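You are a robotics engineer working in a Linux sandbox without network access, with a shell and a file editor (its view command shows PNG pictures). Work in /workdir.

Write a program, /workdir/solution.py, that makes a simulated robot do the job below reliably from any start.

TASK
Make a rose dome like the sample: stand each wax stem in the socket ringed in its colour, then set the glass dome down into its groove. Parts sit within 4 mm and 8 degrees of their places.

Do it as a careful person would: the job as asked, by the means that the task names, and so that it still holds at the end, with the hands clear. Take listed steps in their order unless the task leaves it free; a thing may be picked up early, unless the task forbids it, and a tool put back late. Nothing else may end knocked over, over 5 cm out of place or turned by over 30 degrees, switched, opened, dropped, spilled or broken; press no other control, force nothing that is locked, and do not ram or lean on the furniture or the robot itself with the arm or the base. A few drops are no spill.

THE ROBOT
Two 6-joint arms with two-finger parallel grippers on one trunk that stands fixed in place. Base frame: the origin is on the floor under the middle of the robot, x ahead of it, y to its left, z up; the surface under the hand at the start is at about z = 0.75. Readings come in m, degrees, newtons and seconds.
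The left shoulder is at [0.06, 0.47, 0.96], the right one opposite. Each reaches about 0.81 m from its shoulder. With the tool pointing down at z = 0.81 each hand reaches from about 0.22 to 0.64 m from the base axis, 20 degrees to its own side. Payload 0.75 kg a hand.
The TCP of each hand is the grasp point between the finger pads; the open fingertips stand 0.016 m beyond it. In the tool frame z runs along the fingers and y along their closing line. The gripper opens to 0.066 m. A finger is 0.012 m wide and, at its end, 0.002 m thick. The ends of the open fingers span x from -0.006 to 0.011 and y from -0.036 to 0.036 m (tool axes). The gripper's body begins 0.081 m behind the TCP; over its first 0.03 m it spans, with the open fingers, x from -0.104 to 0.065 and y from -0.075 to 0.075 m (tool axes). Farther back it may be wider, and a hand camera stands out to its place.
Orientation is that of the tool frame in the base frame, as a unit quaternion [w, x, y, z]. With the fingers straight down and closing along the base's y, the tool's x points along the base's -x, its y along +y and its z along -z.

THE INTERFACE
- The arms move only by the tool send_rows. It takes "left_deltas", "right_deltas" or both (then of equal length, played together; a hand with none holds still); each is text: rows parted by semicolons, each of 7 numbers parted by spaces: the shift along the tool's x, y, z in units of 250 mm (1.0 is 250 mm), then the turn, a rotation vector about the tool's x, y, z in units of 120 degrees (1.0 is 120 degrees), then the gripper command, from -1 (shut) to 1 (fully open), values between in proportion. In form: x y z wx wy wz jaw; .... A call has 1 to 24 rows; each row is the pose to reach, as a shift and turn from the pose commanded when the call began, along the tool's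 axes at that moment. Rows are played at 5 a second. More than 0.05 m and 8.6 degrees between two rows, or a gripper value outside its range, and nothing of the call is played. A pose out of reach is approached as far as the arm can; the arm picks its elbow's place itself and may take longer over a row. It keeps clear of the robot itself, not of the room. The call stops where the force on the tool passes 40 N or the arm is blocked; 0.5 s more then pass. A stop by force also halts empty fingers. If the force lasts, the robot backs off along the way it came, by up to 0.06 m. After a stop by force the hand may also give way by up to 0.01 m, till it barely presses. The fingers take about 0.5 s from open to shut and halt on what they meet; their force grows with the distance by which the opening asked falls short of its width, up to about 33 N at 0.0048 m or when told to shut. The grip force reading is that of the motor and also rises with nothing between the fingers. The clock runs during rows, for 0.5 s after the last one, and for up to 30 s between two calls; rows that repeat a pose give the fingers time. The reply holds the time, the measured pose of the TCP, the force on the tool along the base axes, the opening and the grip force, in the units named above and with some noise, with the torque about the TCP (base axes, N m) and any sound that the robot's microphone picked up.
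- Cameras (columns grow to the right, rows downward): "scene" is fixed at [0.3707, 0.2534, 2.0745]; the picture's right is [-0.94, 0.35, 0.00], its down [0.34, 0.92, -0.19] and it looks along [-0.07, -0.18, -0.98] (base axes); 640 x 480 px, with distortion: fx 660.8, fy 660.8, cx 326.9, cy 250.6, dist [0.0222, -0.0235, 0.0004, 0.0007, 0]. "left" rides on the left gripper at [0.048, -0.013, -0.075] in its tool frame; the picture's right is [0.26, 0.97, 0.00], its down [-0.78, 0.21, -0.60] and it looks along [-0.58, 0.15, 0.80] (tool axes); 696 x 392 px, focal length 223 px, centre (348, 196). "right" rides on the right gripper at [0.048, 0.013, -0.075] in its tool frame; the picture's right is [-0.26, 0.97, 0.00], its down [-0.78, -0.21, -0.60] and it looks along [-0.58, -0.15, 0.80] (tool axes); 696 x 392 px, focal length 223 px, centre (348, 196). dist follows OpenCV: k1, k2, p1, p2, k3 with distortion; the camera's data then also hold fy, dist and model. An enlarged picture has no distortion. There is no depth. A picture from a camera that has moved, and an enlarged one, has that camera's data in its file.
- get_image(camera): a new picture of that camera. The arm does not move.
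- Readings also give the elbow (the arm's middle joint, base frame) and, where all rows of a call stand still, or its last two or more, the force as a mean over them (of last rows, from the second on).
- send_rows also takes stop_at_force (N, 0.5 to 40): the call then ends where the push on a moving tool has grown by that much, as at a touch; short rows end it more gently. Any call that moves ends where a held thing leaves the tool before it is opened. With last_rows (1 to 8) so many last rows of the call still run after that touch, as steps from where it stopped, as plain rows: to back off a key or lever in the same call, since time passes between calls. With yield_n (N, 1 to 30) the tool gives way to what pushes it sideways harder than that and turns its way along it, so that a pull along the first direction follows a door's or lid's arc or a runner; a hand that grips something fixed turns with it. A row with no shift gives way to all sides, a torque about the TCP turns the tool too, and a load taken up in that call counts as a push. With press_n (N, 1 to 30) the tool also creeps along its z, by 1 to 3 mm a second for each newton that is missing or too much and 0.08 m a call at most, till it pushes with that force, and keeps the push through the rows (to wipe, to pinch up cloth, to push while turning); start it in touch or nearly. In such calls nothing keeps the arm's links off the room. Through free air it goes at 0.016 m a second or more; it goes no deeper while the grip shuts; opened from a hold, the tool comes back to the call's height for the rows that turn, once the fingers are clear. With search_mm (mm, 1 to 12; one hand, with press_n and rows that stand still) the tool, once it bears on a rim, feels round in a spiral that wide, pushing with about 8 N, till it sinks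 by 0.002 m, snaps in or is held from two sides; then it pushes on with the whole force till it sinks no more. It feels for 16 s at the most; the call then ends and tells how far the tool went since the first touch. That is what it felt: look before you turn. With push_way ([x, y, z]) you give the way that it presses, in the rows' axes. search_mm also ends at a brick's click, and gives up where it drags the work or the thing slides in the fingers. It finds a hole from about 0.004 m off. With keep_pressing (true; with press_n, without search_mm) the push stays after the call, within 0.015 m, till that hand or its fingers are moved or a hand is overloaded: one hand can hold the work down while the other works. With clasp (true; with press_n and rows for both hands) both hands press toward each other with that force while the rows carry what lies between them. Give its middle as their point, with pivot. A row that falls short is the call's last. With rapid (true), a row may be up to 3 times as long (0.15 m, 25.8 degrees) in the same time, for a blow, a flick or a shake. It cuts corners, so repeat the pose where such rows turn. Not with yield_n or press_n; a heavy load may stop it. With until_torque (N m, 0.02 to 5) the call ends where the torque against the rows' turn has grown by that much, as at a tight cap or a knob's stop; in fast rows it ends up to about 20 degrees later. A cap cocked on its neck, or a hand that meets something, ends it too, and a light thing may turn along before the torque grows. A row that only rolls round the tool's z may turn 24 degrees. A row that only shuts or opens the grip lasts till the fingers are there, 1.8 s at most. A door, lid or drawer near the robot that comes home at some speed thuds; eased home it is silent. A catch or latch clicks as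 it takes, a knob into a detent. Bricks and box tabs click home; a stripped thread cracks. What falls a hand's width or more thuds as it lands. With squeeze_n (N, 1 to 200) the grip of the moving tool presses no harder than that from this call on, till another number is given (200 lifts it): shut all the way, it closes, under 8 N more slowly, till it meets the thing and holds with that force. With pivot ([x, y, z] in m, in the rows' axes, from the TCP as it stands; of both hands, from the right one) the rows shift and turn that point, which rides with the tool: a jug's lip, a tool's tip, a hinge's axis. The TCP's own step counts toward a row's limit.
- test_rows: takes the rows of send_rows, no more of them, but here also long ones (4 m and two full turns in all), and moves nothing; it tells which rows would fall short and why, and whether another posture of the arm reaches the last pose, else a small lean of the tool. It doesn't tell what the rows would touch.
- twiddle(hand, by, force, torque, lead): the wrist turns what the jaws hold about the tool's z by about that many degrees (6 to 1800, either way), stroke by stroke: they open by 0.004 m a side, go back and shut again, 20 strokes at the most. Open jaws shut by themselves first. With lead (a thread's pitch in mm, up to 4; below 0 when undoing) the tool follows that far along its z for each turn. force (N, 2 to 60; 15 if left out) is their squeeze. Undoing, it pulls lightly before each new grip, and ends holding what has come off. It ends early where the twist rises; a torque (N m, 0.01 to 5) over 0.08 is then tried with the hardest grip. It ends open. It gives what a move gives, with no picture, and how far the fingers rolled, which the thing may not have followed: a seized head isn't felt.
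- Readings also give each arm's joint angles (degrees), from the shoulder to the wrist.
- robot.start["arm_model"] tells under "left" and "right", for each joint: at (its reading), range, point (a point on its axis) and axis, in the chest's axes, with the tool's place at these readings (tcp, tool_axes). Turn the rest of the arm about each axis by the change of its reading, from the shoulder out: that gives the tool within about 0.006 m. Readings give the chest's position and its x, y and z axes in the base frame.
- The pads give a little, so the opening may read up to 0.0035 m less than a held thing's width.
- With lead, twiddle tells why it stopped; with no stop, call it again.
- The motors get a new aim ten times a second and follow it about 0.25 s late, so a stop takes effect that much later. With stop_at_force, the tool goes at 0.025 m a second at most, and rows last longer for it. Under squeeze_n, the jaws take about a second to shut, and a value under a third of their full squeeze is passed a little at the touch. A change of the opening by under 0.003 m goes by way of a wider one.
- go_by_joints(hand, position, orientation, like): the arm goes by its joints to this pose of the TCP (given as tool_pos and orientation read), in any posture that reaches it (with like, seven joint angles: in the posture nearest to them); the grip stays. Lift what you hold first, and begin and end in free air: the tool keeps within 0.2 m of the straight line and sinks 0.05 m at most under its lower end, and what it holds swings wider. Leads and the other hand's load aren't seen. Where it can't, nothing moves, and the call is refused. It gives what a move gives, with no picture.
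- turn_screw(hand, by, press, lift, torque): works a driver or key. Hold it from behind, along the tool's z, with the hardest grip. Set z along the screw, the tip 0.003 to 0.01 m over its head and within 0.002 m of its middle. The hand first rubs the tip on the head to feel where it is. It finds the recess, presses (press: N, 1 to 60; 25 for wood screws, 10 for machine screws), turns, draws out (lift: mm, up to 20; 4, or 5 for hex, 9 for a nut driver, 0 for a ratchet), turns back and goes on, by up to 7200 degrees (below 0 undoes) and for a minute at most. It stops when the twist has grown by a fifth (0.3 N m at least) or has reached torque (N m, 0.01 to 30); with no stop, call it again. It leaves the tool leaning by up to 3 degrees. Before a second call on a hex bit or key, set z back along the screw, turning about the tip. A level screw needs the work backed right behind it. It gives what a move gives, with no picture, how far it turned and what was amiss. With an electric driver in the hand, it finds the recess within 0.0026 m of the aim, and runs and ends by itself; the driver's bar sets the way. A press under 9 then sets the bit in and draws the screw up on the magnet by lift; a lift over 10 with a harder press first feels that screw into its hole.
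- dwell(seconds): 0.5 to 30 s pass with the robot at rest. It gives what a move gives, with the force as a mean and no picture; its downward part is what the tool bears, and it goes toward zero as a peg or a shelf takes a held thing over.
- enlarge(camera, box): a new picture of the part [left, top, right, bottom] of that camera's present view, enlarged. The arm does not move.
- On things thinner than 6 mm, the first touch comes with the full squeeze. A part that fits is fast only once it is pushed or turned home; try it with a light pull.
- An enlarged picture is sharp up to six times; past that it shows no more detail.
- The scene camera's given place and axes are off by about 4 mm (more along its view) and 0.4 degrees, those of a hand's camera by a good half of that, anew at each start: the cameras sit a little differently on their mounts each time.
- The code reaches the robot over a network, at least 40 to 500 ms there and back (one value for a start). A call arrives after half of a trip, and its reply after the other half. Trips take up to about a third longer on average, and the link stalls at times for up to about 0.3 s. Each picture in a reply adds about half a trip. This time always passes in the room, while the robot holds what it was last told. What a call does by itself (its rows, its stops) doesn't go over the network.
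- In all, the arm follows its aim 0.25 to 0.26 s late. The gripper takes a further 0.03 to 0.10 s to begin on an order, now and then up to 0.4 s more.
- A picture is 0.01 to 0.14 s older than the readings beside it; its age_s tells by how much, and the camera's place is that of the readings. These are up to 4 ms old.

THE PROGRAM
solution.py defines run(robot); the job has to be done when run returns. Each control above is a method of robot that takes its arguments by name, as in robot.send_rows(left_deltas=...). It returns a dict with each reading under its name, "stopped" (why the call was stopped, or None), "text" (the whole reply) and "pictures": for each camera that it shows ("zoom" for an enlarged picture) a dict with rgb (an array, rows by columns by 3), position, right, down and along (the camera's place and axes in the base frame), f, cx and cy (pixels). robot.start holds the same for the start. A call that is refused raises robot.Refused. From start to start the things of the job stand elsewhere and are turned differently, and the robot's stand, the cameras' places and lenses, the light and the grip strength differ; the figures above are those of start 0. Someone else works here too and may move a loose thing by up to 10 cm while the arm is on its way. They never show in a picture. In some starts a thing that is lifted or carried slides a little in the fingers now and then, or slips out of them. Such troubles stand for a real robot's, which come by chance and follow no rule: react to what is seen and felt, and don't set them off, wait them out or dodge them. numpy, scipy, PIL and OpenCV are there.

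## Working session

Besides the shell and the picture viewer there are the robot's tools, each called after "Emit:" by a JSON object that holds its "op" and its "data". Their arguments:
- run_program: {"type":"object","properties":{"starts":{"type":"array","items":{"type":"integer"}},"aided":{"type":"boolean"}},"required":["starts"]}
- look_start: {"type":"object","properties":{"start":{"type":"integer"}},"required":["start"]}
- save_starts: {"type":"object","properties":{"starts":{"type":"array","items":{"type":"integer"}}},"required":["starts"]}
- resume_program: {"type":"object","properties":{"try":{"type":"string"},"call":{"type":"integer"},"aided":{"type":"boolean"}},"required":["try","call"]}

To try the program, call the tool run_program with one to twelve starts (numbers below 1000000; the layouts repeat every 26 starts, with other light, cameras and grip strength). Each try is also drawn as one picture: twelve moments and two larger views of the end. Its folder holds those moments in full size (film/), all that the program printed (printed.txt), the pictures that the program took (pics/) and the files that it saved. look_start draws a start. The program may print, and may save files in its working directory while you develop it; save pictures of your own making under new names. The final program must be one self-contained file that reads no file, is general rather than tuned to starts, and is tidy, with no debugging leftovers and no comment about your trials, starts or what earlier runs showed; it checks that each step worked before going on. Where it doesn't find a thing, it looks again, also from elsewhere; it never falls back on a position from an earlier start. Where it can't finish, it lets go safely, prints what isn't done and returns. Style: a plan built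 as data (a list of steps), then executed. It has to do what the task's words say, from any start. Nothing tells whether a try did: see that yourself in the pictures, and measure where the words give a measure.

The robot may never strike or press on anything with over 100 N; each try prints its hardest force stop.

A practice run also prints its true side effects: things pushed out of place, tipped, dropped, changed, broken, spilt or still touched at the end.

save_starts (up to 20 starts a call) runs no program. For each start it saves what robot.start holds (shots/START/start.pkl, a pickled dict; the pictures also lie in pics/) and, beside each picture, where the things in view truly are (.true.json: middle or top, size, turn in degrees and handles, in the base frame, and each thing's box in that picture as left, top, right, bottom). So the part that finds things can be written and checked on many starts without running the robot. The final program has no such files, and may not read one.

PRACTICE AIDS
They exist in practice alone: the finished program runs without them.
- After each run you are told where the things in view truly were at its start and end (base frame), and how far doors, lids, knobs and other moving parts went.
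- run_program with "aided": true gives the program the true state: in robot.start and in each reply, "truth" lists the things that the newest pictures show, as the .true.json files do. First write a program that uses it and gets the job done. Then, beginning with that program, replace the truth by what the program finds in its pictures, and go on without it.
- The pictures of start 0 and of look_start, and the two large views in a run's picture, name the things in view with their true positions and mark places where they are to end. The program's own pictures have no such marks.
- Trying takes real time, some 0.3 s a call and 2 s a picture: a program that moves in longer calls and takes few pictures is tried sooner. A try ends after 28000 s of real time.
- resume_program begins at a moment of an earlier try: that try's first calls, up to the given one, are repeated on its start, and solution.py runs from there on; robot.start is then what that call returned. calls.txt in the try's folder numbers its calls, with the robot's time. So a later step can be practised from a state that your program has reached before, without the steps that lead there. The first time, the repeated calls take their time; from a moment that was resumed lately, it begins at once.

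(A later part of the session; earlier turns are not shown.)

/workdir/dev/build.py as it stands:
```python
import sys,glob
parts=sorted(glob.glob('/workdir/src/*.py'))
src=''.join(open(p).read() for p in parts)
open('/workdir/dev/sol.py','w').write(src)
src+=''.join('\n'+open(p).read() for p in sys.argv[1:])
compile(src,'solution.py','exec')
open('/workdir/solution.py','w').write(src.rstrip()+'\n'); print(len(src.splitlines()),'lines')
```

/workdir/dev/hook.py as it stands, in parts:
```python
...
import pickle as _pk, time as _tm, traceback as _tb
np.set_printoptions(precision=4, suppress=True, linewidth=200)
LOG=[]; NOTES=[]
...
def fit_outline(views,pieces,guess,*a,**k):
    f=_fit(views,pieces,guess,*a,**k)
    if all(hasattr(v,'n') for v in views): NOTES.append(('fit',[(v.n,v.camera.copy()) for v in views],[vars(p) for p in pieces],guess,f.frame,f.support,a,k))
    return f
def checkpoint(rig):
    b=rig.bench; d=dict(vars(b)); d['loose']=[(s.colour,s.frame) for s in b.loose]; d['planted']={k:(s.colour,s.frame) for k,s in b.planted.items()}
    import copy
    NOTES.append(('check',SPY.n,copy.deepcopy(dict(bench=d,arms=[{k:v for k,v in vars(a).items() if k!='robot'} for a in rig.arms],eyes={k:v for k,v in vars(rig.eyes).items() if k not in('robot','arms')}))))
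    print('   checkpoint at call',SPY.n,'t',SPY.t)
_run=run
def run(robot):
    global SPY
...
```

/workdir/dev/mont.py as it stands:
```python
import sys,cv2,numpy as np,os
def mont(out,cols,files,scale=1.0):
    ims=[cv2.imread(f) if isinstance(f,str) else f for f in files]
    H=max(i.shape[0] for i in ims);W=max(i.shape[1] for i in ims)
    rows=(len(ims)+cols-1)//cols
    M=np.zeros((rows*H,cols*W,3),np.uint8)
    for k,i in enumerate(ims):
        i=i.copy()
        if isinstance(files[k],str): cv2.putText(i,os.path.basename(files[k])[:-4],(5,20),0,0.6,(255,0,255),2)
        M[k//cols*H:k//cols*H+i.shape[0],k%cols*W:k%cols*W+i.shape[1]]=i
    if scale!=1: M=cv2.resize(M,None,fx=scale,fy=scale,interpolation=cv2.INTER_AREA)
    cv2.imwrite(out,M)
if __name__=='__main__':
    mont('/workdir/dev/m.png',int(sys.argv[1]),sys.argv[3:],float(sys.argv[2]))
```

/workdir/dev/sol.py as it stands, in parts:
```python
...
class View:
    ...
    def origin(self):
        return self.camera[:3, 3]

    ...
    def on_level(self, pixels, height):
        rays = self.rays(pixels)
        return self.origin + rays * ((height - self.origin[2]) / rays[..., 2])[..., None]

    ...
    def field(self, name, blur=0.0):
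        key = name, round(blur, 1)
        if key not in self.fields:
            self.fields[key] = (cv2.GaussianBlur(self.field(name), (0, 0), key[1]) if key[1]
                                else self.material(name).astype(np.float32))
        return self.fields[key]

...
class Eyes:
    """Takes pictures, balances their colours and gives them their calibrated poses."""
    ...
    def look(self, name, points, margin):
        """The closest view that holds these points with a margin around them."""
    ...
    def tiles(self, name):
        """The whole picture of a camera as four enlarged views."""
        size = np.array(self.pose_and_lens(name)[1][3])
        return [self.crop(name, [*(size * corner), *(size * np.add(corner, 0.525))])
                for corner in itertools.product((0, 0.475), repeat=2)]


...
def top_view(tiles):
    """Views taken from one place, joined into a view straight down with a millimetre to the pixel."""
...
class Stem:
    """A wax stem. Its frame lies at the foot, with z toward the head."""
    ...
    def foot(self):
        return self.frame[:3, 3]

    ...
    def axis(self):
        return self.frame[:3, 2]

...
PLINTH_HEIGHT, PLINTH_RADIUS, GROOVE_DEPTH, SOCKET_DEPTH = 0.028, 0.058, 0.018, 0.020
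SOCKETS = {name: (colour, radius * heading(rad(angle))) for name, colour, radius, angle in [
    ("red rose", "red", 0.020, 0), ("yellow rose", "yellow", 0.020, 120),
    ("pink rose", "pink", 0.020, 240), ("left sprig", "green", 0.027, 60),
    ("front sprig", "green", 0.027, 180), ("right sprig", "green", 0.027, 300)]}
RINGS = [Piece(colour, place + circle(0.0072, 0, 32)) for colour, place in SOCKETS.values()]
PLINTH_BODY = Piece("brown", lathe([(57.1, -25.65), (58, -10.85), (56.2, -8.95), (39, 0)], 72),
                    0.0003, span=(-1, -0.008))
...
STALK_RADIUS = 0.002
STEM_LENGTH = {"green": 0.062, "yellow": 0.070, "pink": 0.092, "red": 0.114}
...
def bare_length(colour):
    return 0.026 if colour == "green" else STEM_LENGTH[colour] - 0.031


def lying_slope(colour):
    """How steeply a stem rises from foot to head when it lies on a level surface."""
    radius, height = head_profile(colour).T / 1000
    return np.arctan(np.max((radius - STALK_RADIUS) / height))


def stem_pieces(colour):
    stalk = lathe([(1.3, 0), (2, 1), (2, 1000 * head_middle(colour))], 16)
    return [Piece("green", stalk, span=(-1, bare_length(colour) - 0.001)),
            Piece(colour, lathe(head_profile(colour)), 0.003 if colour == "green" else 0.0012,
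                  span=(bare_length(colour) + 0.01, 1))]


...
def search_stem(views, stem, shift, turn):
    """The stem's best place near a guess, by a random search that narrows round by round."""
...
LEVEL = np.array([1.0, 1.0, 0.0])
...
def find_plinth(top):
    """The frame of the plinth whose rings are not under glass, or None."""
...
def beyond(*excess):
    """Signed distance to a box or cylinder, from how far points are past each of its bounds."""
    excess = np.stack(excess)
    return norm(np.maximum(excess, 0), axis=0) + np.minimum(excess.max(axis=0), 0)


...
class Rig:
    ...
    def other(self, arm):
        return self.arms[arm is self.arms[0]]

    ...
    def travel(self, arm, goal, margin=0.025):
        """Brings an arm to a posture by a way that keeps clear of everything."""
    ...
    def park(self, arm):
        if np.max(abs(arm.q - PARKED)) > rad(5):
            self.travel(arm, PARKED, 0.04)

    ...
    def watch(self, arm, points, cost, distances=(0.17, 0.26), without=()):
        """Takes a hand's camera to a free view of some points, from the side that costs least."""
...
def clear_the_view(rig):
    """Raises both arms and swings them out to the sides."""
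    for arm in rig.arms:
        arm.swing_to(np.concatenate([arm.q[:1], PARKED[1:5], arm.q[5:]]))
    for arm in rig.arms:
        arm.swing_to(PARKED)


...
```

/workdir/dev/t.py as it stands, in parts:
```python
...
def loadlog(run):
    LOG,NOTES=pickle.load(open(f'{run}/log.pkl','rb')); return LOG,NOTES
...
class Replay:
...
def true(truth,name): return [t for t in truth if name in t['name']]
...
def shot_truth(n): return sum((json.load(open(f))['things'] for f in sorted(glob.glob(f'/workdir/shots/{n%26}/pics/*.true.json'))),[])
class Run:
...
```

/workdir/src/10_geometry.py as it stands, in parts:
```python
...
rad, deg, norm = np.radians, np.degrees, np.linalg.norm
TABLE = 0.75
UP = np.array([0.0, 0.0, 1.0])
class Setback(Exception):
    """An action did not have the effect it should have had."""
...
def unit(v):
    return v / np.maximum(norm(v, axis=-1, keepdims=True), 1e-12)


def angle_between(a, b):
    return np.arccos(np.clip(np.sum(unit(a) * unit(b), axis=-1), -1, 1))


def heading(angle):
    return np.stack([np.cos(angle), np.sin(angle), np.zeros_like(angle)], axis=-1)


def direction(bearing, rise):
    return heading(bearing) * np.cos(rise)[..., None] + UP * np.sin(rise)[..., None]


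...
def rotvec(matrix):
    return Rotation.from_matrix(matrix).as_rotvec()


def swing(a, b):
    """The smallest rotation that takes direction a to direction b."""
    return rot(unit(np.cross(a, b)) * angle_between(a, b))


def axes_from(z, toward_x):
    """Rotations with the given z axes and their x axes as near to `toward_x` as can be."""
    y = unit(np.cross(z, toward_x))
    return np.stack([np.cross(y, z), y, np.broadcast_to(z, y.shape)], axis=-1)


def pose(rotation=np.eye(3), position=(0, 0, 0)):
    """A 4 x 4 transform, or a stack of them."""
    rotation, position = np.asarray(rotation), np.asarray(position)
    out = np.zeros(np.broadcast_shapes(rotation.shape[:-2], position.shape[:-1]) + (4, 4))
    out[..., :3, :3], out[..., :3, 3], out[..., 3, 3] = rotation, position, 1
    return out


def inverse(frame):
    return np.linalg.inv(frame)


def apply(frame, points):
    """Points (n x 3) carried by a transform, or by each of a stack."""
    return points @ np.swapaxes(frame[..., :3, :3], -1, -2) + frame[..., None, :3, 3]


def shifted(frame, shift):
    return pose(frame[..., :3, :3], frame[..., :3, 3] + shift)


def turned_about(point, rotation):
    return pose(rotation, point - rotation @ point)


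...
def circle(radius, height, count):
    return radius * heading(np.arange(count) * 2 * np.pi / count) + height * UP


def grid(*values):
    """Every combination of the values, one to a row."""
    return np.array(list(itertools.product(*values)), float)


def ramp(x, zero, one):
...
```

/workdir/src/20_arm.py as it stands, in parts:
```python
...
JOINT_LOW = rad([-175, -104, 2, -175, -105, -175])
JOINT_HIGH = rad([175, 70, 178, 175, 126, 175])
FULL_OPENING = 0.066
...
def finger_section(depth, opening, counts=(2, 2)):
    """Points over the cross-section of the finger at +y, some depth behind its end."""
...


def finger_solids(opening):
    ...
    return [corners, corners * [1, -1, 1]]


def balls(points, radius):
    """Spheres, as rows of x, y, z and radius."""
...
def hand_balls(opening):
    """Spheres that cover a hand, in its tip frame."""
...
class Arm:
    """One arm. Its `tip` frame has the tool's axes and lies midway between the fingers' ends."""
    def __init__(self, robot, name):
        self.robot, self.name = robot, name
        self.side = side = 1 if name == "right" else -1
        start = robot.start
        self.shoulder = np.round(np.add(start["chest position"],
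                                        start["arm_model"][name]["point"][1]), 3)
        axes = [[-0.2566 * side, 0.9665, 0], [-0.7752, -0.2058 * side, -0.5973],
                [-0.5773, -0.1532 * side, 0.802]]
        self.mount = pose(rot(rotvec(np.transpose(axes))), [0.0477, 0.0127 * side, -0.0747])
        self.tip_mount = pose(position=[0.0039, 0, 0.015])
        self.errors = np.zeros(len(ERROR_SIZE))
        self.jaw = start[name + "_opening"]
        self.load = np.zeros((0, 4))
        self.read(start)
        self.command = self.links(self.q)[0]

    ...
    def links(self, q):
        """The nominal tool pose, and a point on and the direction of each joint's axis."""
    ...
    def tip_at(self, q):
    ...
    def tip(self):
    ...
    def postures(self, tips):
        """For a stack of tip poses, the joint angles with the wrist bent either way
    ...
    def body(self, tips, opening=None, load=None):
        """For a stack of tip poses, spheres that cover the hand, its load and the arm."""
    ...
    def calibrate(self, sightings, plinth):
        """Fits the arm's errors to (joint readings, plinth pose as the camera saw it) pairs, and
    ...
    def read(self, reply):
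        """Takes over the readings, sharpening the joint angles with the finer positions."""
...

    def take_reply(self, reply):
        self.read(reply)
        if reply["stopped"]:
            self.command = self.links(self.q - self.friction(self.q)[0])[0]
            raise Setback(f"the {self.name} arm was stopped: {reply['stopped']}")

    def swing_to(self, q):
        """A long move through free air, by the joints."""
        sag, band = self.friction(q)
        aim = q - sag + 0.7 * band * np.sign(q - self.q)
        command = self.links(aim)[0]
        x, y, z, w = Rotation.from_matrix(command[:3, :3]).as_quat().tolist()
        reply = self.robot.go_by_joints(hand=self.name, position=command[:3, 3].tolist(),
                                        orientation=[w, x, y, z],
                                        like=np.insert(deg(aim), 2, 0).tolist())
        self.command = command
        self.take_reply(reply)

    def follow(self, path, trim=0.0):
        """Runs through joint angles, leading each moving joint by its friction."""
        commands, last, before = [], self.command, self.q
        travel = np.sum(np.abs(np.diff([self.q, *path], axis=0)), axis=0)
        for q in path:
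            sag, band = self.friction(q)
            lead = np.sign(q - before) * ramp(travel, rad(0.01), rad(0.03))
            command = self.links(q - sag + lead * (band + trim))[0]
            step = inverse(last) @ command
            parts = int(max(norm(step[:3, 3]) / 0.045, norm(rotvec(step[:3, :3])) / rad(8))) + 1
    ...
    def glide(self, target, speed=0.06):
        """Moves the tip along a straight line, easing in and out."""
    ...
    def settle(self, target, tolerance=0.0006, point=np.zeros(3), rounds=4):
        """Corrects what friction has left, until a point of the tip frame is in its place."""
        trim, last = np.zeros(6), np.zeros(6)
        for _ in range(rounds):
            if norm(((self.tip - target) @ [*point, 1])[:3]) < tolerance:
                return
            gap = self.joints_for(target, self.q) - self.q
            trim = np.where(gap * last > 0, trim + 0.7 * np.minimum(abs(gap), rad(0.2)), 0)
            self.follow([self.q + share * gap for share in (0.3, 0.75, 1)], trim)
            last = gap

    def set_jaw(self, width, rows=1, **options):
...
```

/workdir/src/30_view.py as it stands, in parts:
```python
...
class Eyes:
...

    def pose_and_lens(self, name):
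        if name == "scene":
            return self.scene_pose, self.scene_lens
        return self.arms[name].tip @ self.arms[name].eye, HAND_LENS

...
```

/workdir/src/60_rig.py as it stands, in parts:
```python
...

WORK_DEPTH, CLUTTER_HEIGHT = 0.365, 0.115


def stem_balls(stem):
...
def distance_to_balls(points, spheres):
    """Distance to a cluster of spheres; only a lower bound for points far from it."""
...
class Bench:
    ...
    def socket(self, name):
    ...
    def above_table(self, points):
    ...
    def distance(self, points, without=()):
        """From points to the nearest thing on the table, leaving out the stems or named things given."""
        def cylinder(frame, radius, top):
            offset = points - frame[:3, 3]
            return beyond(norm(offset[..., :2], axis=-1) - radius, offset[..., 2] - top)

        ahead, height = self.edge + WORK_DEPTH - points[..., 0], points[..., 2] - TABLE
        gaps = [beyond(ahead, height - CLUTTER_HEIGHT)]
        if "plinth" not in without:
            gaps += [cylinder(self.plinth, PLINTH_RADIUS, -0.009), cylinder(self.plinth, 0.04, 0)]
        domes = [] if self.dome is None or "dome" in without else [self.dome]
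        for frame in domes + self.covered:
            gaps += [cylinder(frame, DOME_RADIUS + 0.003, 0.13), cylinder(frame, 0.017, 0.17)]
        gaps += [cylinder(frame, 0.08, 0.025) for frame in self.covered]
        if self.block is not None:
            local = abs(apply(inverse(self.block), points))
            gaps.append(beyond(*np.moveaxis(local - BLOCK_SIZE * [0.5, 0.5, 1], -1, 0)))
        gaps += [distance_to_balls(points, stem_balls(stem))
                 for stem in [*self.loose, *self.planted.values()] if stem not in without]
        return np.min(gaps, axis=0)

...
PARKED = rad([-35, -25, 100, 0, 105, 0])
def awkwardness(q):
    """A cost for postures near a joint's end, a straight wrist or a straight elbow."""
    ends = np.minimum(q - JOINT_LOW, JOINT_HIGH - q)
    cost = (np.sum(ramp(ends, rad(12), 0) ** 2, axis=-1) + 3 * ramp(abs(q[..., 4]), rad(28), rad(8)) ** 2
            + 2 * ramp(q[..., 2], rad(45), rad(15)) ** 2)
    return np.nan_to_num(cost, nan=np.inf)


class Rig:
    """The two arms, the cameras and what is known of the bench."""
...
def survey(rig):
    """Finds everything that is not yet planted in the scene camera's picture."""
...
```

```bash
cd /workdir && cat > dev/c4.py <<'EOF'
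exec(open('/workdir/dev/t.py').read())
np.set_printoptions(precision=2)
sets=pickle.load(open('dev/sets.pkl','rb'))
for run,h,st,pl,S in sets[:3]:
    R=Run(run); a=Arm(R.r,h)
    a.calibrate([s[:2] for s in S],pl)
    print(run)
    for n,s in zip([n for n in R.views if R.views[n][2]==h],S):
        p=R.log[n][2]['pictures']['zoom']; q=s[0]; c=a.links(q)[0]@a.mount
        E=inverse(a.tip_at(q)@a.eye)@pl
        print(n,deg(q).round(),'pic-read',1000*c[:3,:3].T@(p['position']-c[:3,3]),deg(rotvec(c[:3,:3].T@np.stack([p['right'],p['down'],p['along']],1))),'res',1000*(E-s[1])[:3,3],deg(rotvec(E[:3,:3]@s[1][:3,:3].T)))
print({k:v for k,v in p.items() if k!='rgb'}, R.log[n][2]['text'])
EOF
python3 dev/c4.py
```

```text
runs/007_start15
11 [41. 23. 76.  8. 69. -4.] pic-read [0.29 0.2  0.17] [-0.18  0.08 -0.11] res [ 0.34  0.09 -0.07] [ 0.08  0.15 -0.07]
15 [  24.   61.   27. -142.  -93.  -85.] pic-read [0.49 0.29 0.03] [-0.04 -0.1  -0.01] res [0.69 0.07 0.2 ] [ 0.01 -0.05  0.04]
18 [  11.   31.   81. -123.  -71. -116.] pic-read [0.66 0.41 0.17] [ 0.07 -0.03 -0.04] res [-0.1  -0.33 -0.15] [ 0.01 -0.08  0.03]
21 [  59.    5.  142. -139.   37.  -71.] pic-read [ 0.3   0.88 -0.63] [-0.01 -0.05 -0.11] res [-0.34  1.47 -0.21] [-0.02  0.17  0.05]
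25 [  72.   65.   49.  -67.   91. -110.] pic-read [0.17 0.83 0.22] [ 0.01 -0.06 -0.09] res [ 0.27  0.03 -0.32] [-0.13  0.26  0.05]
29 [  24.   52.   38.   26.   90. -139.] pic-read [-0.26  0.3   0.09] [-0.04  0.09  0.04] res [-0.3  -0.01  0.2 ] [ 0.14  0.04 -0.04]
34 [  66.   46.   51.  148.  -85. -119.] pic-read [-0.01 -0.69 -0.53] [-0.02  0.04 -0.01] res [-1.08  0.09  0.12] [-0.07 -0.02 -0.12]
36 [  59.   16.   95.  157.  -49. -109.] pic-read [ 0.47 -0.68 -0.51] [ 0.03  0.05 -0.08] res [ 0.05 -0.56  0.15] [-0.12  0.16  0.04]
38 [ 39.   3. 137. 164.  20. -19.] pic-read [ 0.5   0.79 -0.32] [ 0.16 -0.07 -0.13] res [-3.13 -0.04  0.11] [ 0.01 -0.31 -0.2 ]
41 [ 67.  38.  91. 114. -58. 171.] pic-read [-0.31  0.32 -0.62] [ 0.07  0.06 -0.05] res [ 0.01  0.06 -0.09] [-0.01 -0.09  0.01]
runs/007_start17
10 [ 39.  14.  91.  27.  64. -38.] pic-read [ 0.38 -0.15 -0.18] [-0.01 -0.07 -0.04] res [-0.    0.15 -0.03] [ 0.11 -0.17 -0.33]
13 [ 86.  58.  48. -58.  95. -72.] pic-read [-0.77  0.94  1.55] [ 0.02 -0.09  0.19] res [ 0.05  0.54 -0.23] [ 0.43 -0.07  0.17]
19 [  31.   48.   44. -137.  -94. -154.] pic-read [ 0.25  0.31 -0.1 ] [ 0.09 -0.01  0.07] res [-0.08  0.15 -0.91] [-0.27 -0.22 -0.04]
21 [  54.   19.   87. -170.  -51. -120.] pic-read [1.19 0.37 0.03] [-0.04 -0.24 -0.05] res [ 0.07 -0.    1.32] [-0.04  0.12 -0.02]
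24 [  84.   12.  130. -107.   47.  -87.] pic-read [-0.65  1.28  0.32] [-0.23 -0.06 -0.03] res [-0.2   1.57  0.12] [-0.38  0.11 -0.  ]
27 [ 30.  54.  30.  39. 106. -17.] pic-read [ 0.31 -0.03 -0.15] [ 0.07 -0.18  0.  ] res [-0.42 -0.12  0.2 ] [-0.1   0.02  0.07]
31 [ 82.  41.  74. 131. -74. 162.] pic-read [-0.3  -0.49 -0.36] [-0.03 -0.09  0.  ] res [-0.13 -0.43 -0.08] [ 0.08 -0.01 -0.1 ]
34 [ 85.  13. 130.  75. -48.  92.] pic-read [0.98 1.61 0.02] [ 0.32 -0.09  0.74] res [ 1.61 -0.64 -0.99] [0.13 0.07 0.71]
37 [ 21.  20. 116. -98. -61. 164.] pic-read [ 0.36  0.64 -0.35] [ 0.08 -0.    0.13] res [ 0.38 -0.07  0.01] [-0.02  0.27  0.02]
40 [  41.   48.   51. -149.  -81.  171.] pic-read [ 0.82  0.15 -0.63] [ 0.05 -0.02  0.18] res [0.55 0.08 0.47] [-0.05 -0.04  0.03]
runs/007_start19
10 [ 30.  16.  88.  28.  69. -46.] pic-read [ 0.46 -0.19 -0.66] [-0.03 -0.    0.01] res [-0.1   0.38 -0.74] [ 0.01 -0.11 -0.15]
13 [  66.   52.   26.  -32.  103. -115.] pic-read [-0.72 -1.14  0.23] [ 0.07 -0.08 -0.19] res [-0.19 -1.25 -0.14] [ 0.14  0.05 -0.17]
16 [  82.   27.  109.  -83.   57. -125.] pic-read [0.28 1.25 0.11] [ 0.11 -0.    0.17] res [-0.04 -0.03 -1.7 ] [-0.04 -0.12  0.06]
20 [  24.   48.   48. -143.  -83.  -30.] pic-read [-0.54  0.72  0.25] [-0.09  0.02 -0.06] res [-0.1   0.09  0.1 ] [-0.05 -0.13  0.02]
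24 [ 80.  47.  70. 119. -85. 114.] pic-read [-0.78  0.17  0.16] [-0.07 -0.08 -0.01] res [0.12 0.09 0.03] [ 0.06 -0.15 -0.14]
27 [ 73.   7. 139.  59. -42. 100.] pic-read [-0.02  1.49 -0.  ] [-0.06  0.    0.12] res [-0.09  0.04 -0.08] [-0.08  0.21  0.  ]
30 [  11.   24.  108. -106.  -68.  167.] pic-read [ 0.96  0.54 -0.41] [ 0.08  0.12 -0.02] res [ 0.11 -0.01  0.08] [0.02 0.07 0.09]
34 [ 74.  37.  60. -40.  78. 171.] pic-read [-0.02  0.59  0.62] [-0.11  0.13  0.  ] res [ 0.34 -0.12  1.13] [ 0.11  0.17 -0.11]
36 [ 24.  48.  48.  37.  83. 150.] pic-read [-0.05  0.48  0.12] [-0.01  0.09  0.15] res [ 0.67 -0.34 -0.02] [ 0.02 -0.08  0.14]
38 [ 54.  12.  93.  -9.  44. 142.] pic-read [0.32 0.83 0.45] [-0.06 -0.09  0.03] res [-0.09  0.06  1.38] [-0.11  0.22  0.03]
{'position': array([0.36, 0.05, 1.08]), 'right': array([-0.92, -0.22, -0.33]), 'down': array([-0.29,  0.94,  0.18]), 'along': array([ 0.28,  0.26, -0.93]), 'f': 708.0, 'cx': 298.7, 'cy': 423.2, 'age_s': 0.097} 3.18 times; it has an f, cx and cy of its own
```

```bash
cd /workdir && ls runs/007_start2/film; python3 dev/mont.py 2 1 $(ls runs/007_start2/film/* | tail -2) $(ls runs/007_start3/film/* | tail -1) runs/006_start0/pics/006_scene.png
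```

```text
00_0s.png
01_14s.png
02_26s.png
03_43s.png
04_55s.png
05_70s.png
06_80s.png
07_92s.png
08_106s.png
09_129s.png
10_146s.png
11_160s.png
```

View /workdir/dev/m.png

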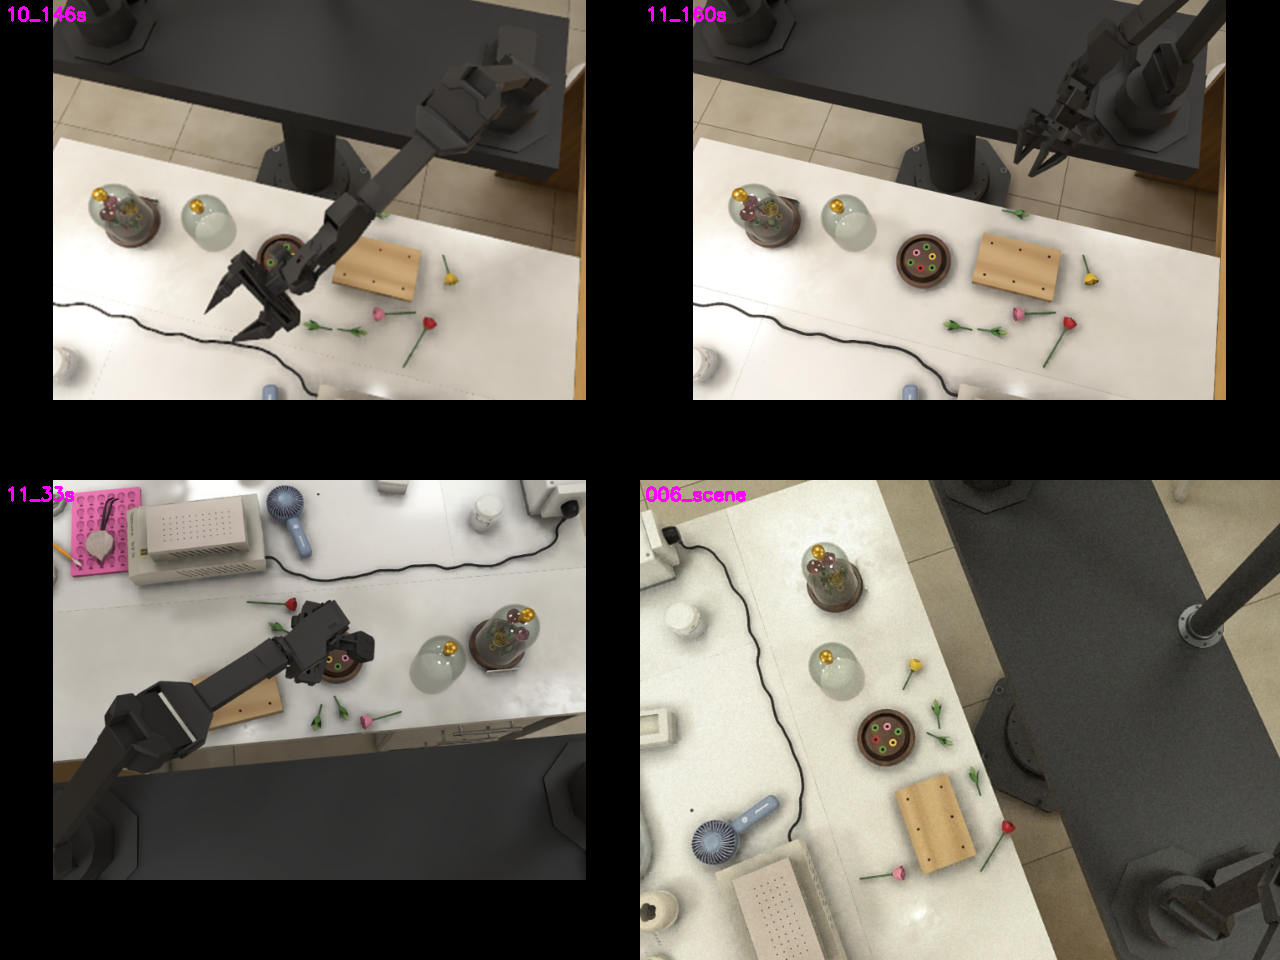

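```bash
cd /workdir && cat > dev/c5.py <<'EOF'
exec(open('/workdir/dev/t.py').read())
A=[];B=[]
for n in (0,1,3,4,5,6,7,8,9,10,11):
    r=Replay(f'runs/006_start{n}'); r.n=5; truth=shot_truth(n)
    v=top_view(Eyes(r,{}).tiles('scene')); pl=find_plinth(v); off=pl[0,3]-true(truth,'plinth')[0]['centre'][0]
    sh=v.field('shade')[:,300:1000]; d=np.median(sh[4:]-sh[:-4],axis=1); row=640+np.argmax(d[640:])+2
    x=v.on_level([600,row],.833)[0]-off; print(n,v.origin[[0,2]],round(x,4))
for n in (2,3,15,17,19,21):
    R=Replay(f'runs/007_start{n}'); L,_=loadlog(f'runs/007_start{n}'); out=[]
    for e in L:
        if e[0]=='go_by_joints':
            a=Arm(R,e[1]['hand']); b=a.body(a.tip_at(rad(np.delete(e[1]['like'],2)))[None])[0]
            g=beyond(b[:,0]-.19,b[:,2]-.833)-b[:,3]; k=g.argmin()
            if g.min()<.03: out.append((round(g.min()*1000),int(k),'REF' if isinstance(e[2],str) else ''))
    print(n,out)
print(len(b))
EOF
python3 dev/c5.py
```

```text
0 [0.3707 2.0745] 0.1855
1 [0.1566 1.7218] 0.1752
3 [0.0763 1.7138] 0.177
4 [0.5585 1.8635] 0.1963
5 [0.7584 2.0093] 0.2066
6 [0.3905 1.7427] 0.1899
7 [0.0977 1.6788] 0.1777
8 [0.5434 1.9473] 0.1961
9 [0.5894 1.7139] 0.2045
10 [-0.0619  2.0466] 0.1771
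11 [0.5783 1.7775] 0.2
2 [(-17, 141, 'REF')]
3 [(-28, 186, 'REF')]
15 []
17 [(4, 192, '')]
19 [(11, 192, ''), (-39, 190, 'REF')]
21 [(-28, 186, 'REF')]
246
```

```bash
cd /workdir && python3 - <<'EOF'
p='/workdir/src/60_rig.py'; s=open(p).read()
s=s.replace('''WORK_DEPTH, CLUTTER_HEIGHT = 0.365, 0.115
''','''WORK_DEPTH, CLUTTER_HEIGHT = 0.365, 0.115
DECK_FRONT, DECK_TOP = 0.185, 0.84
''')
s=s.replace('''        gaps = [beyond(ahead, height - CLUTTER_HEIGHT)]
''','''        gaps = [beyond(ahead, height - CLUTTER_HEIGHT),
                beyond(points[..., 0] - DECK_FRONT, points[..., 2] - DECK_TOP)]
''')
s=s.replace('''            + 2 * ramp(q[..., 2], rad(45), rad(15)) ** 2)''','''            + 2 * ramp(q[..., 2], rad(45), rad(15)) ** 2)''')
open(p,'w').write(s)
p='/workdir/src/20_arm.py'; s=open(p).read()
s=s.replace("JOINT_HIGH = rad([175, 70, 178,","JOINT_HIGH = rad([175, 70, 165,")
s=s.replace('''        reply = self.robot.go_by_joints(hand=self.name, position=command[:3, 3].tolist(),
                                        orientation=[w, x, y, z],
                                        like=np.insert(deg(aim), 2, 0).tolist())
        self.command = command
        self.take_reply(reply)
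''','''        try:
            reply = self.robot.go_by_joints(hand=self.name, position=command[:3, 3].tolist(),
                                            orientation=[w, x, y, z],
                                            like=np.insert(deg(aim), 2, 0).tolist())
        except self.robot.Refused as refusal:
            raise Setback(f"the {self.name} arm would not move: {refusal}") from None
        self.command = command
        self.take_reply(reply)

    def rest(self):
        """Lets the arm come to rest, if it has moved since it last did."""
        if self.moving:
            self.read(self.robot.dwell(seconds=0.5))
            self.moving = False
''')
s=s.replace('''    def take_reply(self, reply):
        self.read(reply)
''','''    def take_reply(self, reply):
        self.read(reply)
        self.moving = True
''')
s=s.replace('''        self.load = np.zeros((0, 4))
''','''        self.load = np.zeros((0, 4))
        self.moving = False
''')
s=s.replace('''        for _ in range(rounds):
            if norm(''','''        for _ in range(rounds):
            self.rest()
            if norm(''')
open(p,'w').write(s)
p='/workdir/src/30_view.py'; s=open(p).read()
s=s.replace('''    def pose_and_lens(self, name):
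''','''    def pose_and_lens(self, name):
        for arm in self.arms.values():
            arm.rest()
''')
open(p,'w').write(s)
EOF
cat > src/70_grips.py <<'EOF'


# ---------------------------------------------------------------- choosing grips on stems

APPROACH = 0.035
HOVER = 0.02
RELEASE_OPENING = 0.014
PLANTING_LEANS = rad([48, 54, 60, 66, 72])
CARRYING_LEANS = rad([40, 55, 70, 85, 100, 115, 130, -55, -70, -85, -100, -115, -130])


@dataclass
class Grip:
    """How a part is taken and where it is let go: tip poses, and the postures just short of them."""
    arm: Arm
    cost: float
    opening: float
    take: np.ndarray
    before_take: np.ndarray
    leave: np.ndarray
    before_leave: np.ndarray


def backed_off(tips, distance):
    return shifted(tips, -distance * tips[..., :3, 2])


def stalk_grips(feet, axes, sides, leans, places, bites):
    """Tip poses that hold stalks at `places` from the foot and `bites` behind the fingers' ends.
    The hand comes from `sides`; its fingers make the angles `leans` with the way to the foot,
    which is on the camera's side where the angle is positive."""
    leans, places, bites = (np.asarray(value)[..., None] for value in (leans, places, bites))
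    fingers = -axes * np.cos(leans) - sides * abs(np.sin(leans))
    return pose(axes_from(fingers, -axes * np.sign(leans)), feet + axes * places + fingers * bites)


def reach_costs(rig, arm, stations, opening, without, wanted=0.008):
    """For stacks of tip poses passed one after another: what each pass costs in awkwardness and
    lack of room, and the posture in which it begins."""
    q = np.stack([arm.postures(tips) for tips in stations])
    costs = awkwardness(q).max(axis=0) + 10 * (np.ptp(q, axis=0).max(axis=-1) > rad(60))
    ways, costs = costs.argmin(axis=1), costs.min(axis=1)
    for rows in np.array_split(np.nonzero(costs < 10)[0], len(costs) // 300 + 1):
        if len(rows):
            bodies = [arm.body(tips[rows], opening, np.zeros((0, 4))) for tips in stations]
            room = np.min([rig.bench.room(body, without, table=False) for body in bodies], axis=0)
            floor = np.min([np.min(rig.bench.above_table(body) - body[..., 3], axis=1)
                            for body in bodies], axis=0)
            costs[rows] += (ramp(room, wanted, 0) ** 2 + 3 * ramp(room, 0.001, -0.004)
                            + np.where((room < -0.004) | (floor < -0.0005), np.inf, 0))
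    return costs, q[0, np.arange(len(ways)), ways]


def taking_options(rig, arm, stem, leans):
    """The cheapest way to take a stem at each lean and place on its stalk, as (grip, lean, place, bite)."""
    places = np.linspace(0.017, bare_length(stem.colour) - 0.002, 7)
    lean, place, roll = grid(leans, places, rad([0, -10, 10, -20, 20, -32, 32, -45, 45])).T
    above, across = axes_from(stem.axis, UP).T[:2]
    sides = np.outer(np.cos(roll), above) + np.outer(np.sin(roll), across)
    head = np.array([ball for ball in stem_balls(stem) if ball[3] > 0.004])
    best = {}
    for opening, price in (0.022, 0), (0.015, 0.15), (0.010, 0.5):
        tips = stalk_grips(stem.foot, stem.axis, sides, lean, place, 0)
        ends = apply(tips, np.vstack([solid[:4] for solid in finger_solids(opening)]))
        bite = np.minimum(rig.bench.above_table(ends).min(axis=1) / np.maximum(-tips[:, 2, 2], 0.1), 0.005)
        tips = backed_off(tips, -bite[:, None])
        shut = hand_balls(2 * STALK_RADIUS)
        crowding = distance_to_balls(apply(tips, shut[shut[:, 3] < 0.01, :3]), head).min(axis=1)
        costs, q = reach_costs(rig, arm, [backed_off(tips, APPROACH), tips, shifted(tips, APPROACH * UP)],
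                               opening, [stem])
        costs += (price + roll ** 2 + 2 * ramp(bite, 0.0045, 0.001) ** 2 + ramp(crowding, 0.004, -0.001) ** 2
                  + np.where((bite < 0.001) | (crowding < -0.001), np.inf, 0))
        for k in np.nonzero(costs < 10)[0]:
            key = lean[k], place[k]
            if key not in best or costs[k] < best[key][0].cost:
                best[key] = Grip(arm, costs[k], opening, tips[k], q[k], None, None), *key, bite[k]
    return sorted(best.values(), key=lambda option: option[0].cost)


def sinking_depth(lean, place, bite):
    """How deep a stalk can be put into its socket before the fingers come near the plinth."""
    return min(SOCKET_DEPTH - 0.002, place - bite * np.cos(lean) - 0.005 * np.sin(lean) - 0.003)


def planting_costs(rig, arm, name, stem, lean, place, bite):
    """The costs, tip poses and hovering postures for planting a stem from every side."""
    depth = sinking_depth(lean, place, bite)
    tips = stalk_grips(rig.bench.socket(name) - depth * UP, UP, heading(rad(np.arange(0, 360, 8.0))),
                       lean, place, bite)
    costs, q = reach_costs(rig, arm, [shifted(tips, (depth + HOVER) * UP), tips, backed_off(tips, APPROACH)],
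                           RELEASE_OPENING, [stem], 0.004)
    return costs + ramp(depth, 0.016, 0.006) ** 2 + 6 * max(place - 0.04, 0), tips, q


def cheapest(options, leaving_costs):
    """The grip with the least cost for taking and leaving together, or None."""
    best = None
    for grip, *hold in sorted(options, key=lambda option: option[0].cost):
        if best and grip.cost > best.cost:
            break
        costs, tips, q = leaving_costs(grip.arm, *hold)
        k = np.argmin(costs)
        if grip.cost + costs[k] < (best.cost if best else 10):
            best = replace(grip, cost=grip.cost + costs[k], leave=tips[k], before_leave=q[k])
    return best


def planting_grip(rig, stem, name):
    """The best grip for standing a stem in a socket straight from where it lies, or None."""
    return cheapest([option for arm in rig.arms for option in taking_options(rig, arm, stem, PLANTING_LEANS)],
                    lambda arm, *hold: planting_costs(rig, arm, name, stem, *hold))


def laying_grip(rig, stem, name):
    """The best grip for laying a stem down where it is easy to take for a socket, or None."""
    bench, length = rig.bench, STEM_LENGTH[stem.colour]
    x, y, bearing = grid(bench.edge + np.arange(0.07, WORK_DEPTH - 0.05, 0.02),
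                         np.arange(-0.45, 0.5, 0.03), rad(np.arange(0, 360, 20))).T
    axes = direction(bearing, np.full(len(x), lying_slope(stem.colour)))
    feet = np.stack([x, y, np.full(len(x), TABLE + 0.002)], axis=1) - axes * LEVEL * length / 2
    lines = np.linspace(feet, feet + length * axes, 5, axis=1)
    room = np.minimum(bench.room(balls(lines, 0), [stem], table=False),
                      lines[..., 0].min(axis=1) - bench.edge - 0.015)
    feet, axes, room = (value[room > 0.025] for value in (feet, axes, room))
    sides, hold = axes_from(axes, UP)[..., 0], (rad(60), 0.024, 0.002)
    tips = stalk_grips(feet, axes, sides, *hold)
    later = np.min([reach_costs(rig, arm, [tips], 0.022, [stem], 0.02)[0]
                    + planting_costs(rig, arm, name, stem, *hold)[0].min() for arm in rig.arms], axis=0)
    later += ramp(room, 0.06, 0.02) + norm(feet - stem.foot, axis=1)
    spots = np.argsort(later)[:400:2]

    def laying_costs(arm, lean, place, bite):
        tips = stalk_grips(feet[spots], axes[spots], sides[spots], lean, place, bite)
        lowest = apply(tips, finger_section(0, 0))[..., 2].min()
        tips = shifted(tips, max(TABLE + 0.001 - lowest, 0) * UP)
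        costs, q = reach_costs(rig, arm, [shifted(tips, APPROACH * UP), tips, backed_off(tips, APPROACH)],
                               RELEASE_OPENING, [stem], 0.015)
        return costs + later[spots] - later.min(), tips, q

    return cheapest([option for arm in rig.arms for option in taking_options(rig, arm, stem, CARRYING_LEANS)[:12]],
                    laying_costs)
EOF
cat > dev/fake.py <<'EOF'
exec(open('/workdir/dev/t.py').read())
import time
def fakerig(run,n0=None):
    r=Replay(run); r.n=[i for i,e in enumerate(r.log) if e[0]=='enlarge'][0]-1
    rig=Rig(r); survey(rig)
    for a in rig.arms: a.q=PARKED.copy()
    return rig
def describe(g,stem):
    if g is None: return 'none'
    h=inverse(g.take)@stem.frame; a=h[:3,2]; s=-h[0,3]/a[0]
    return '%s cost %.2f open %.0f lean %.0f place %.0f bite %.1f roll %.0f q %s -> %s'%(g.arm.name,g.cost,1000*g.opening,deg(np.arctan2(-a[0],-a[2])),1000*s,-1000*(h[2,3]+s*a[2]),deg(np.arcsin(g.take[2,1])),deg(g.before_take).round().astype(int),deg(g.before_leave).round().astype(int))
if __name__=='__main__':
  for run in sys.argv[1:]:
    rig=fakerig('runs/'+run); b=rig.bench; print(run)
    for name in ('left sprig','right sprig','front sprig','yellow rose','pink rose','red rose'):
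        stem=[s for s in b.loose if s.colour==SOCKETS[name][0]][0]; t=time.time()
        g=planting_grip(rig,stem,name); print('  ',name,describe(g,stem),'%.1fs'%(time.time()-t))
        if g is None or g.cost>4: t=time.time(); print('        LAY',describe(laying_grip(rig,stem,name),stem),'%.1fs'%(time.time()-t))
        b.loose.remove(stem); b.planted[name]=Stem(stem.colour,pose(position=b.socket(name)-SOCKET_DEPTH*UP))
EOF
python3 dev/fake.py 006_start0 006_start1 007_start2 006_start4 006_start11
```

```text
006_start0
   left sprig left cost 1.96 open 22 lean 66 place 17 bite 4.2 roll 0 q [ 59  36  90  -7  66 -27] -> [  60   44   95 -124   36  144] 1.3s
   right sprig right cost 1.61 open 22 lean 66 place 17 bite 4.2 roll 0 q [ 56  35  91   8  42 151] -> [ 66  52  79 -78  66 125] 1.2s
   front sprig right cost 1.61 open 22 lean 66 place 17 bite 4.2 roll 0 q [ 64  56  50 -12  79 -65] -> [  65   41  104 -114   45  145] 1.3s
   yellow rose right cost 3.84 open 22 lean 66 place 24 bite 3.7 roll 10 q [  55   26  108  -20   37 -154] -> [ 55  38 108  18 -33 -11] 1.3s
   pink rose none 1.3s
        LAY left cost 0.70 open 22 lean 55 place 38 bite 3.9 roll -10 q [  35   35   96  -35   32 -133] -> [ 59  62  42  20  58 131] 2.7s
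   red rose left cost 0.66 open 22 lean 72 place 70 bite 3.9 roll -32 q [ 53  36  95 -12  80 -91] -> [  35   52   69   87   60 -117] 1.0s
006_start1
   left sprig left cost 3.26 open 10 lean 66 place 17 bite 2.3 roll -20 q [ 59  38  89  -4  76 -68] -> [  67   43   97 -109   45  139] 1.2s
   right sprig left cost 2.61 open 22 lean 66 place 18 bite 2.3 roll -10 q [35 38 86 17 47 83] -> [  67   46   90 -113   38  136] 0.8s
   front sprig left cost 1.86 open 22 lean 66 place 17 bite 4.2 roll 0 q [ 15  19 121   5  27 165] -> [ 64  39 107  32 -36 -19] 0.9s
   yellow rose left cost 3.41 open 15 lean 60 place 24 bite 4.0 roll 10 q [ 52  64  37 -18  89 -33] -> [  60   35  107 -146   26  157] 1.1s
   pink rose none 1.3s
        LAY right cost 0.00 open 22 lean 85 place 24 bite 5.0 roll -0 q [  63   52   58    2   73 -142] -> [ 53  30  99  -3  54 135] 5.0s
   red rose right cost 4.19 open 15 lean 48 place 60 bite 3.2 roll 32 q [37 53 70 55 30 54] -> [  36   56   49   48   85 -105] 0.4s
        LAY none 3.2s
007_start2
   left sprig left cost 3.12 open 10 lean 66 place 18 bite 2.5 roll 20 q [ 36  62  41 -24  73 -39] -> [  49   39  107 -135   38  154] 0.4s
   right sprig left cost 1.61 open 22 lean 66 place 17 bite 4.2 roll 0 q [ 18  54  54  13  67 108] -> [  49   42  100 -142   33  156] 1.2s
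   front sprig left cost 1.62 open 22 lean 66 place 17 bite 4.2 roll 0 q [ 33  17 125  21  32 107] -> [ 44  36 114   0 -37   0] 1.2s
   yellow rose left cost 1.35 open 22 lean 54 place 17 bite 3.7 roll -0 q [ 1 35 95 11 72 20] -> [  34   34  106  118   24 -136] 1.5s
   pink rose left cost 3.57 open 22 lean 60 place 45 bite 5.0 roll 0 q [ 24  54  56 -16  85 -46] -> [ 62  52  67 -66  69 113] 1.4s
   red rose left cost 0.41 open 22 lean 72 place 70 bite 5.0 roll 10 q [  3  38  86  16  50 156] -> [  22   57   59   75   79 -115] 1.2s
006_start4
   left sprig none 0.2s
        LAY left cost 0.19 open 22 lean -85 place 17 bite 4.7 roll 0 q [ 19  47  66   2  61 158] -> [ 19  50  62  -5  72 -59] 2.0s
   right sprig left cost 2.25 open 15 lean 66 place 17 bite 4.2 roll 0 q [  45   47   68  -13   58 -119] -> [  55   47   89 -127   31  143] 0.9s
   front sprig left cost 1.61 open 22 lean 66 place 17 bite 4.2 roll 0 q [14 32 96  1 64  3] -> [ 50  40 105  11 -32  -7] 0.9s
   yellow rose left cost 1.97 open 22 lean 54 place 17 bite 3.7 roll 0 q [ 64  47  71 -28  60 -87] -> [  41   38   99  119   18 -132] 1.9s
   pink rose left cost 6.04 open 22 lean 66 place 52 bite 2.9 roll 32 q [ 41  58  53 -33  50 -46] -> [ 66  57  59 -73  69 110] 0.4s
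        LAY none 2.2s
   red rose none 0.5s
        LAY none 1.6s
006_start11
   left sprig left cost 2.13 open 15 lean 66 place 18 bite 2.9 roll -10 q [ 58  53  56 167 -60  14] -> [  48   47   88 -124   31  140] 1.2s
   right sprig left cost 2.98 open 10 lean 66 place 18 bite 2.5 roll 20 q [ 30  58  49  -9  51 -99] -> [  52   53   76 -110   31  127] 0.4s
   front sprig left cost 3.45 open 10 lean 66 place 18 bite 1.6 roll -31 q [53 54 61  8 33 94] -> [  51   45   94 -136   30  150] 0.5s
   yellow rose left cost 4.25 open 10 lean 54 place 24 bite 2.4 roll 31 q [  9  24 127  72  36 108] -> [  35   42   88   93   20 -109] 1.1s
        LAY left cost 2.76 open 10 lean -70 place 27 bite 4.3 roll -31 q [ 10  29 110  43  51 -43] -> [   4   48   65    8   71 -119] 2.3s
   pink rose none 1.4s
        LAY left cost 0.98 open 22 lean 100 place 52 bite 4.6 roll 20 q [  17   20  125   51   27 -142] -> [ 51  58  47   3  57 -10] 2.3s
   red rose left cost 1.46 open 22 lean 60 place 70 bite 5.0 roll 0 q [ 20  27 109 -34  42 -82] -> [ 27  58  50  65  60 -94] 1.3s<string>:1302: RuntimeWarning: invalid value encountered in subtract
```

```bash
cd /workdir && cat > src/80_stems.py <<'EOF'


# ---------------------------------------------------------------- handling stems

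def measure_stem(views, stem, shift, turn):
    """The stem as the views show it near a guess, or None if it is not there."""
    rough = search_stem(views, stem, shift, turn)
    fit = fit_outline(views, stem_pieces(stem.colour), rough.frame, 0.002, 0.04 * LEVEL, (0.002, 0.001))
    return Stem(stem.colour, fit.frame) if fit.support[:, 0].min() > 0.35 else None


def locate_stem(rig, arm, stem):
    """Looks at a loose stem from both of its sides and puts the bench's record of it right."""
    above, across = axes_from(stem.axis, UP).T[:2]
    views = []
    for side in sorted((across, -across), key=lambda side: side @ (stem.middle - arm.tip[:3, 3])):
        def cost(sides):
            return (2 * angle_between(sides, above + 0.7 * side) + 2 * abs(sides @ stem.axis)
                    + sum(4 * ramp(abs((sides - unit(view.origin - stem.middle)) @ across), 0.8, 0)
                          for view in views))

        rig.watch(arm, stem.ends + 0.005 * UP, cost, without=[stem])
        views.append(rig.eyes.look(arm.name, stem.ends, 0.04))
    found = measure_stem(views, stem, 0.014, 0.35)
    if found is None:
        raise Setback(f"the {stem.colour} stem is not where it was seen")
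    stem.frame = found.frame
    return views


def pick_stem(rig, grip, stem):
    """Takes a stem and lifts it; gives its pose in the tip frame."""
    arm = grip.arm
    arm.set_jaw(grip.opening)
    rig.travel(arm, grip.before_take)
    view = rig.eyes.look(arm.name, stem.ends, 0.02)
    fit = fit_outline([view], stem_pieces(stem.colour), stem.frame, 0.001, 0.02 * LEVEL)
    shift = fit.frame[:3, 3] - stem.foot
    print("   last look", 1000 * shift, fit.support)
    if fit.support[0, 0] < 0.4:
        raise Setback(f"the {stem.colour} stem has moved")
    take = shifted(grip.take, shift * LEVEL)
    for distance in 0.006, 0:
        arm.glide(backed_off(take, distance), 0.04)
        print("   glide", 1000 * (arm.tip - backed_off(take, distance))[:3, 3])
        arm.settle(backed_off(take, distance), 0.0008, rounds=3)
        print("   settle", 1000 * (arm.tip - backed_off(take, distance))[:3, 3])
    rig.eyes.look(arm.name, stem.ends, 0.01)
    arm.set_jaw(0.006, 3)
    arm.set_jaw(0.0)
    print("   opening", arm.opening, SPY.last[arm.name + "_finger_force"], 1000 * (arm.tip - take)[:3, 3])
    rig.eyes.look(arm.name, stem.ends, 0.01)
    held = inverse(take) @ shifted(stem.frame, shift * LEVEL)
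    rig.bench.loose.remove(stem)
    arm.load = stem_balls(Stem(stem.colour, held))
    arm.glide(shifted(take, APPROACH * UP), 0.04)
    print("   opening", arm.opening)
    rig.eyes.look(arm.name, Stem(stem.colour, arm.tip @ held).ends, 0.01)
    return held


def view_on_plinth(rig, arm, points):
    """A hand camera's view of some points and the sockets, its place corrected by the rings."""
    plinth = rig.bench.plinth
    view = rig.eyes.look(arm.name, np.vstack([points, apply(plinth, circle(0.03, 0, 6))]), 0.012)
    fit = fit_outline([view], RINGS + [PLINTH_BODY], plinth, 0.001, 0, (0.003, 0.0015, 0.001), 0)
    print("     plinth", arm.name, 1000 * (fit.frame - plinth)[:3, 3], fit.support.round(1))
    view.camera = plinth @ inverse(fit.frame) @ view.camera
    return view


def insert_stem(rig, grip, name, held):
    arm, observer, colour = grip.arm, rig.other(grip.arm), SOCKETS[name][0]
    socket = rig.bench.socket(name)
    depth = socket[2] - (grip.leave @ held)[2, 3]
    rig.travel(arm, grip.before_leave)
    own_side = unit(((arm.tip @ arm.eye)[:3, 3] - socket) * LEVEL)
    rig.watch(observer, socket + np.outer([0.004, 0.02], UP),
              lambda sides: 2 * (unit(sides * LEVEL) @ own_side) ** 2 + 3 * abs(sides[:, 2] - 0.5))
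    for height in 0.004, 0.002, -0.003, -depth, None:
        stem = Stem(colour, arm.tip @ held)
        views = [view_on_plinth(rig, eye, stem.ends) for eye in (arm, observer)]
        stem = Stem(colour, arm.tip @ held)
        seen = measure_stem(views, stem, 0.003, 0.08)
        if seen is None:
            print("   not seen")
            seen = stem
        print("   seen foot", 1000 * (seen.foot - socket), "axis", deg(seen.axis[:2]), "vs held", 1000 * (seen.foot - stem.foot))
        if height is None:
            break
        if stem.foot[2] > socket[2]:
            held = inverse(arm.tip) @ seen.frame
            stem = seen
        target = shifted(turned_about(stem.foot, swing(stem.axis, UP)) @ arm.tip, socket + height * UP - stem.foot)
        arm.glide(target, 0.02)
        print("   glide", 1000 * ((arm.tip - target) @ held)[:3, 3])
        arm.settle(target, 0.0005, held[:3, 3])
        print("   settle", 1000 * ((arm.tip - target) @ held)[:3, 3])
    arm.set_jaw(RELEASE_OPENING, 3)
    arm.load = np.zeros((0, 4))
    arm.glide(backed_off(arm.tip, APPROACH), 0.04)
    stem = Stem(colour, pose(position=socket - SOCKET_DEPTH * UP))
    views = [view_on_plinth(rig, eye, stem.ends) for eye in (arm, observer)]
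    fit = fit_outline(views, stem_pieces(colour), stem.frame, 0.003, 0.04 * LEVEL)
    print("   planted", 1000 * (fit.frame[:3, 3] - socket), deg(fit.frame[:2, 2]), fit.support)
    rig.bench.planted[name] = stem
EOF
cat > dev/x_one.py <<'EOF'
def run(robot):
    rig=Rig(robot); clear_the_view(rig); survey(rig)
    for arm in rig.arms:
        calibrate(rig,arm); rig.park(arm)
    checkpoint(rig)
    for name in ('left sprig','red rose'):
        opts=[(planting_grip(rig,s,name),s) for s in rig.bench.loose if s.colour==SOCKETS[name][0]]
        opts=[o for o in opts if o[0]]
        if not opts: continue
        g,stem=min(opts,key=lambda o:o[0].cost)
        locate_stem(rig,g.arm,stem)
        g=planting_grip(rig,stem,name); print(name,describe(g,stem),'call',SPY.n)
        held=pick_stem(rig,g,stem)
        insert_stem(rig,g,name,held)
        for arm in rig.other(g.arm),g.arm: rig.park(arm); arm.set_jaw(.066)
        print('t',SPY.t)
EOF
python3 - <<'EOF'
s=open('/workdir/dev/fake.py').read()
d=s[s.index('def describe'):s.index("if __name__")]
p='/workdir/dev/hook.py'; h=open(p).read().replace('_run=run\n',d+'_run=run\n').replace('precision=4','precision=2'); open(p,'w').write(h)
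EOF
python3 dev/build.py dev/x_one.py dev/hook.py
```

```text
1481 lines
```

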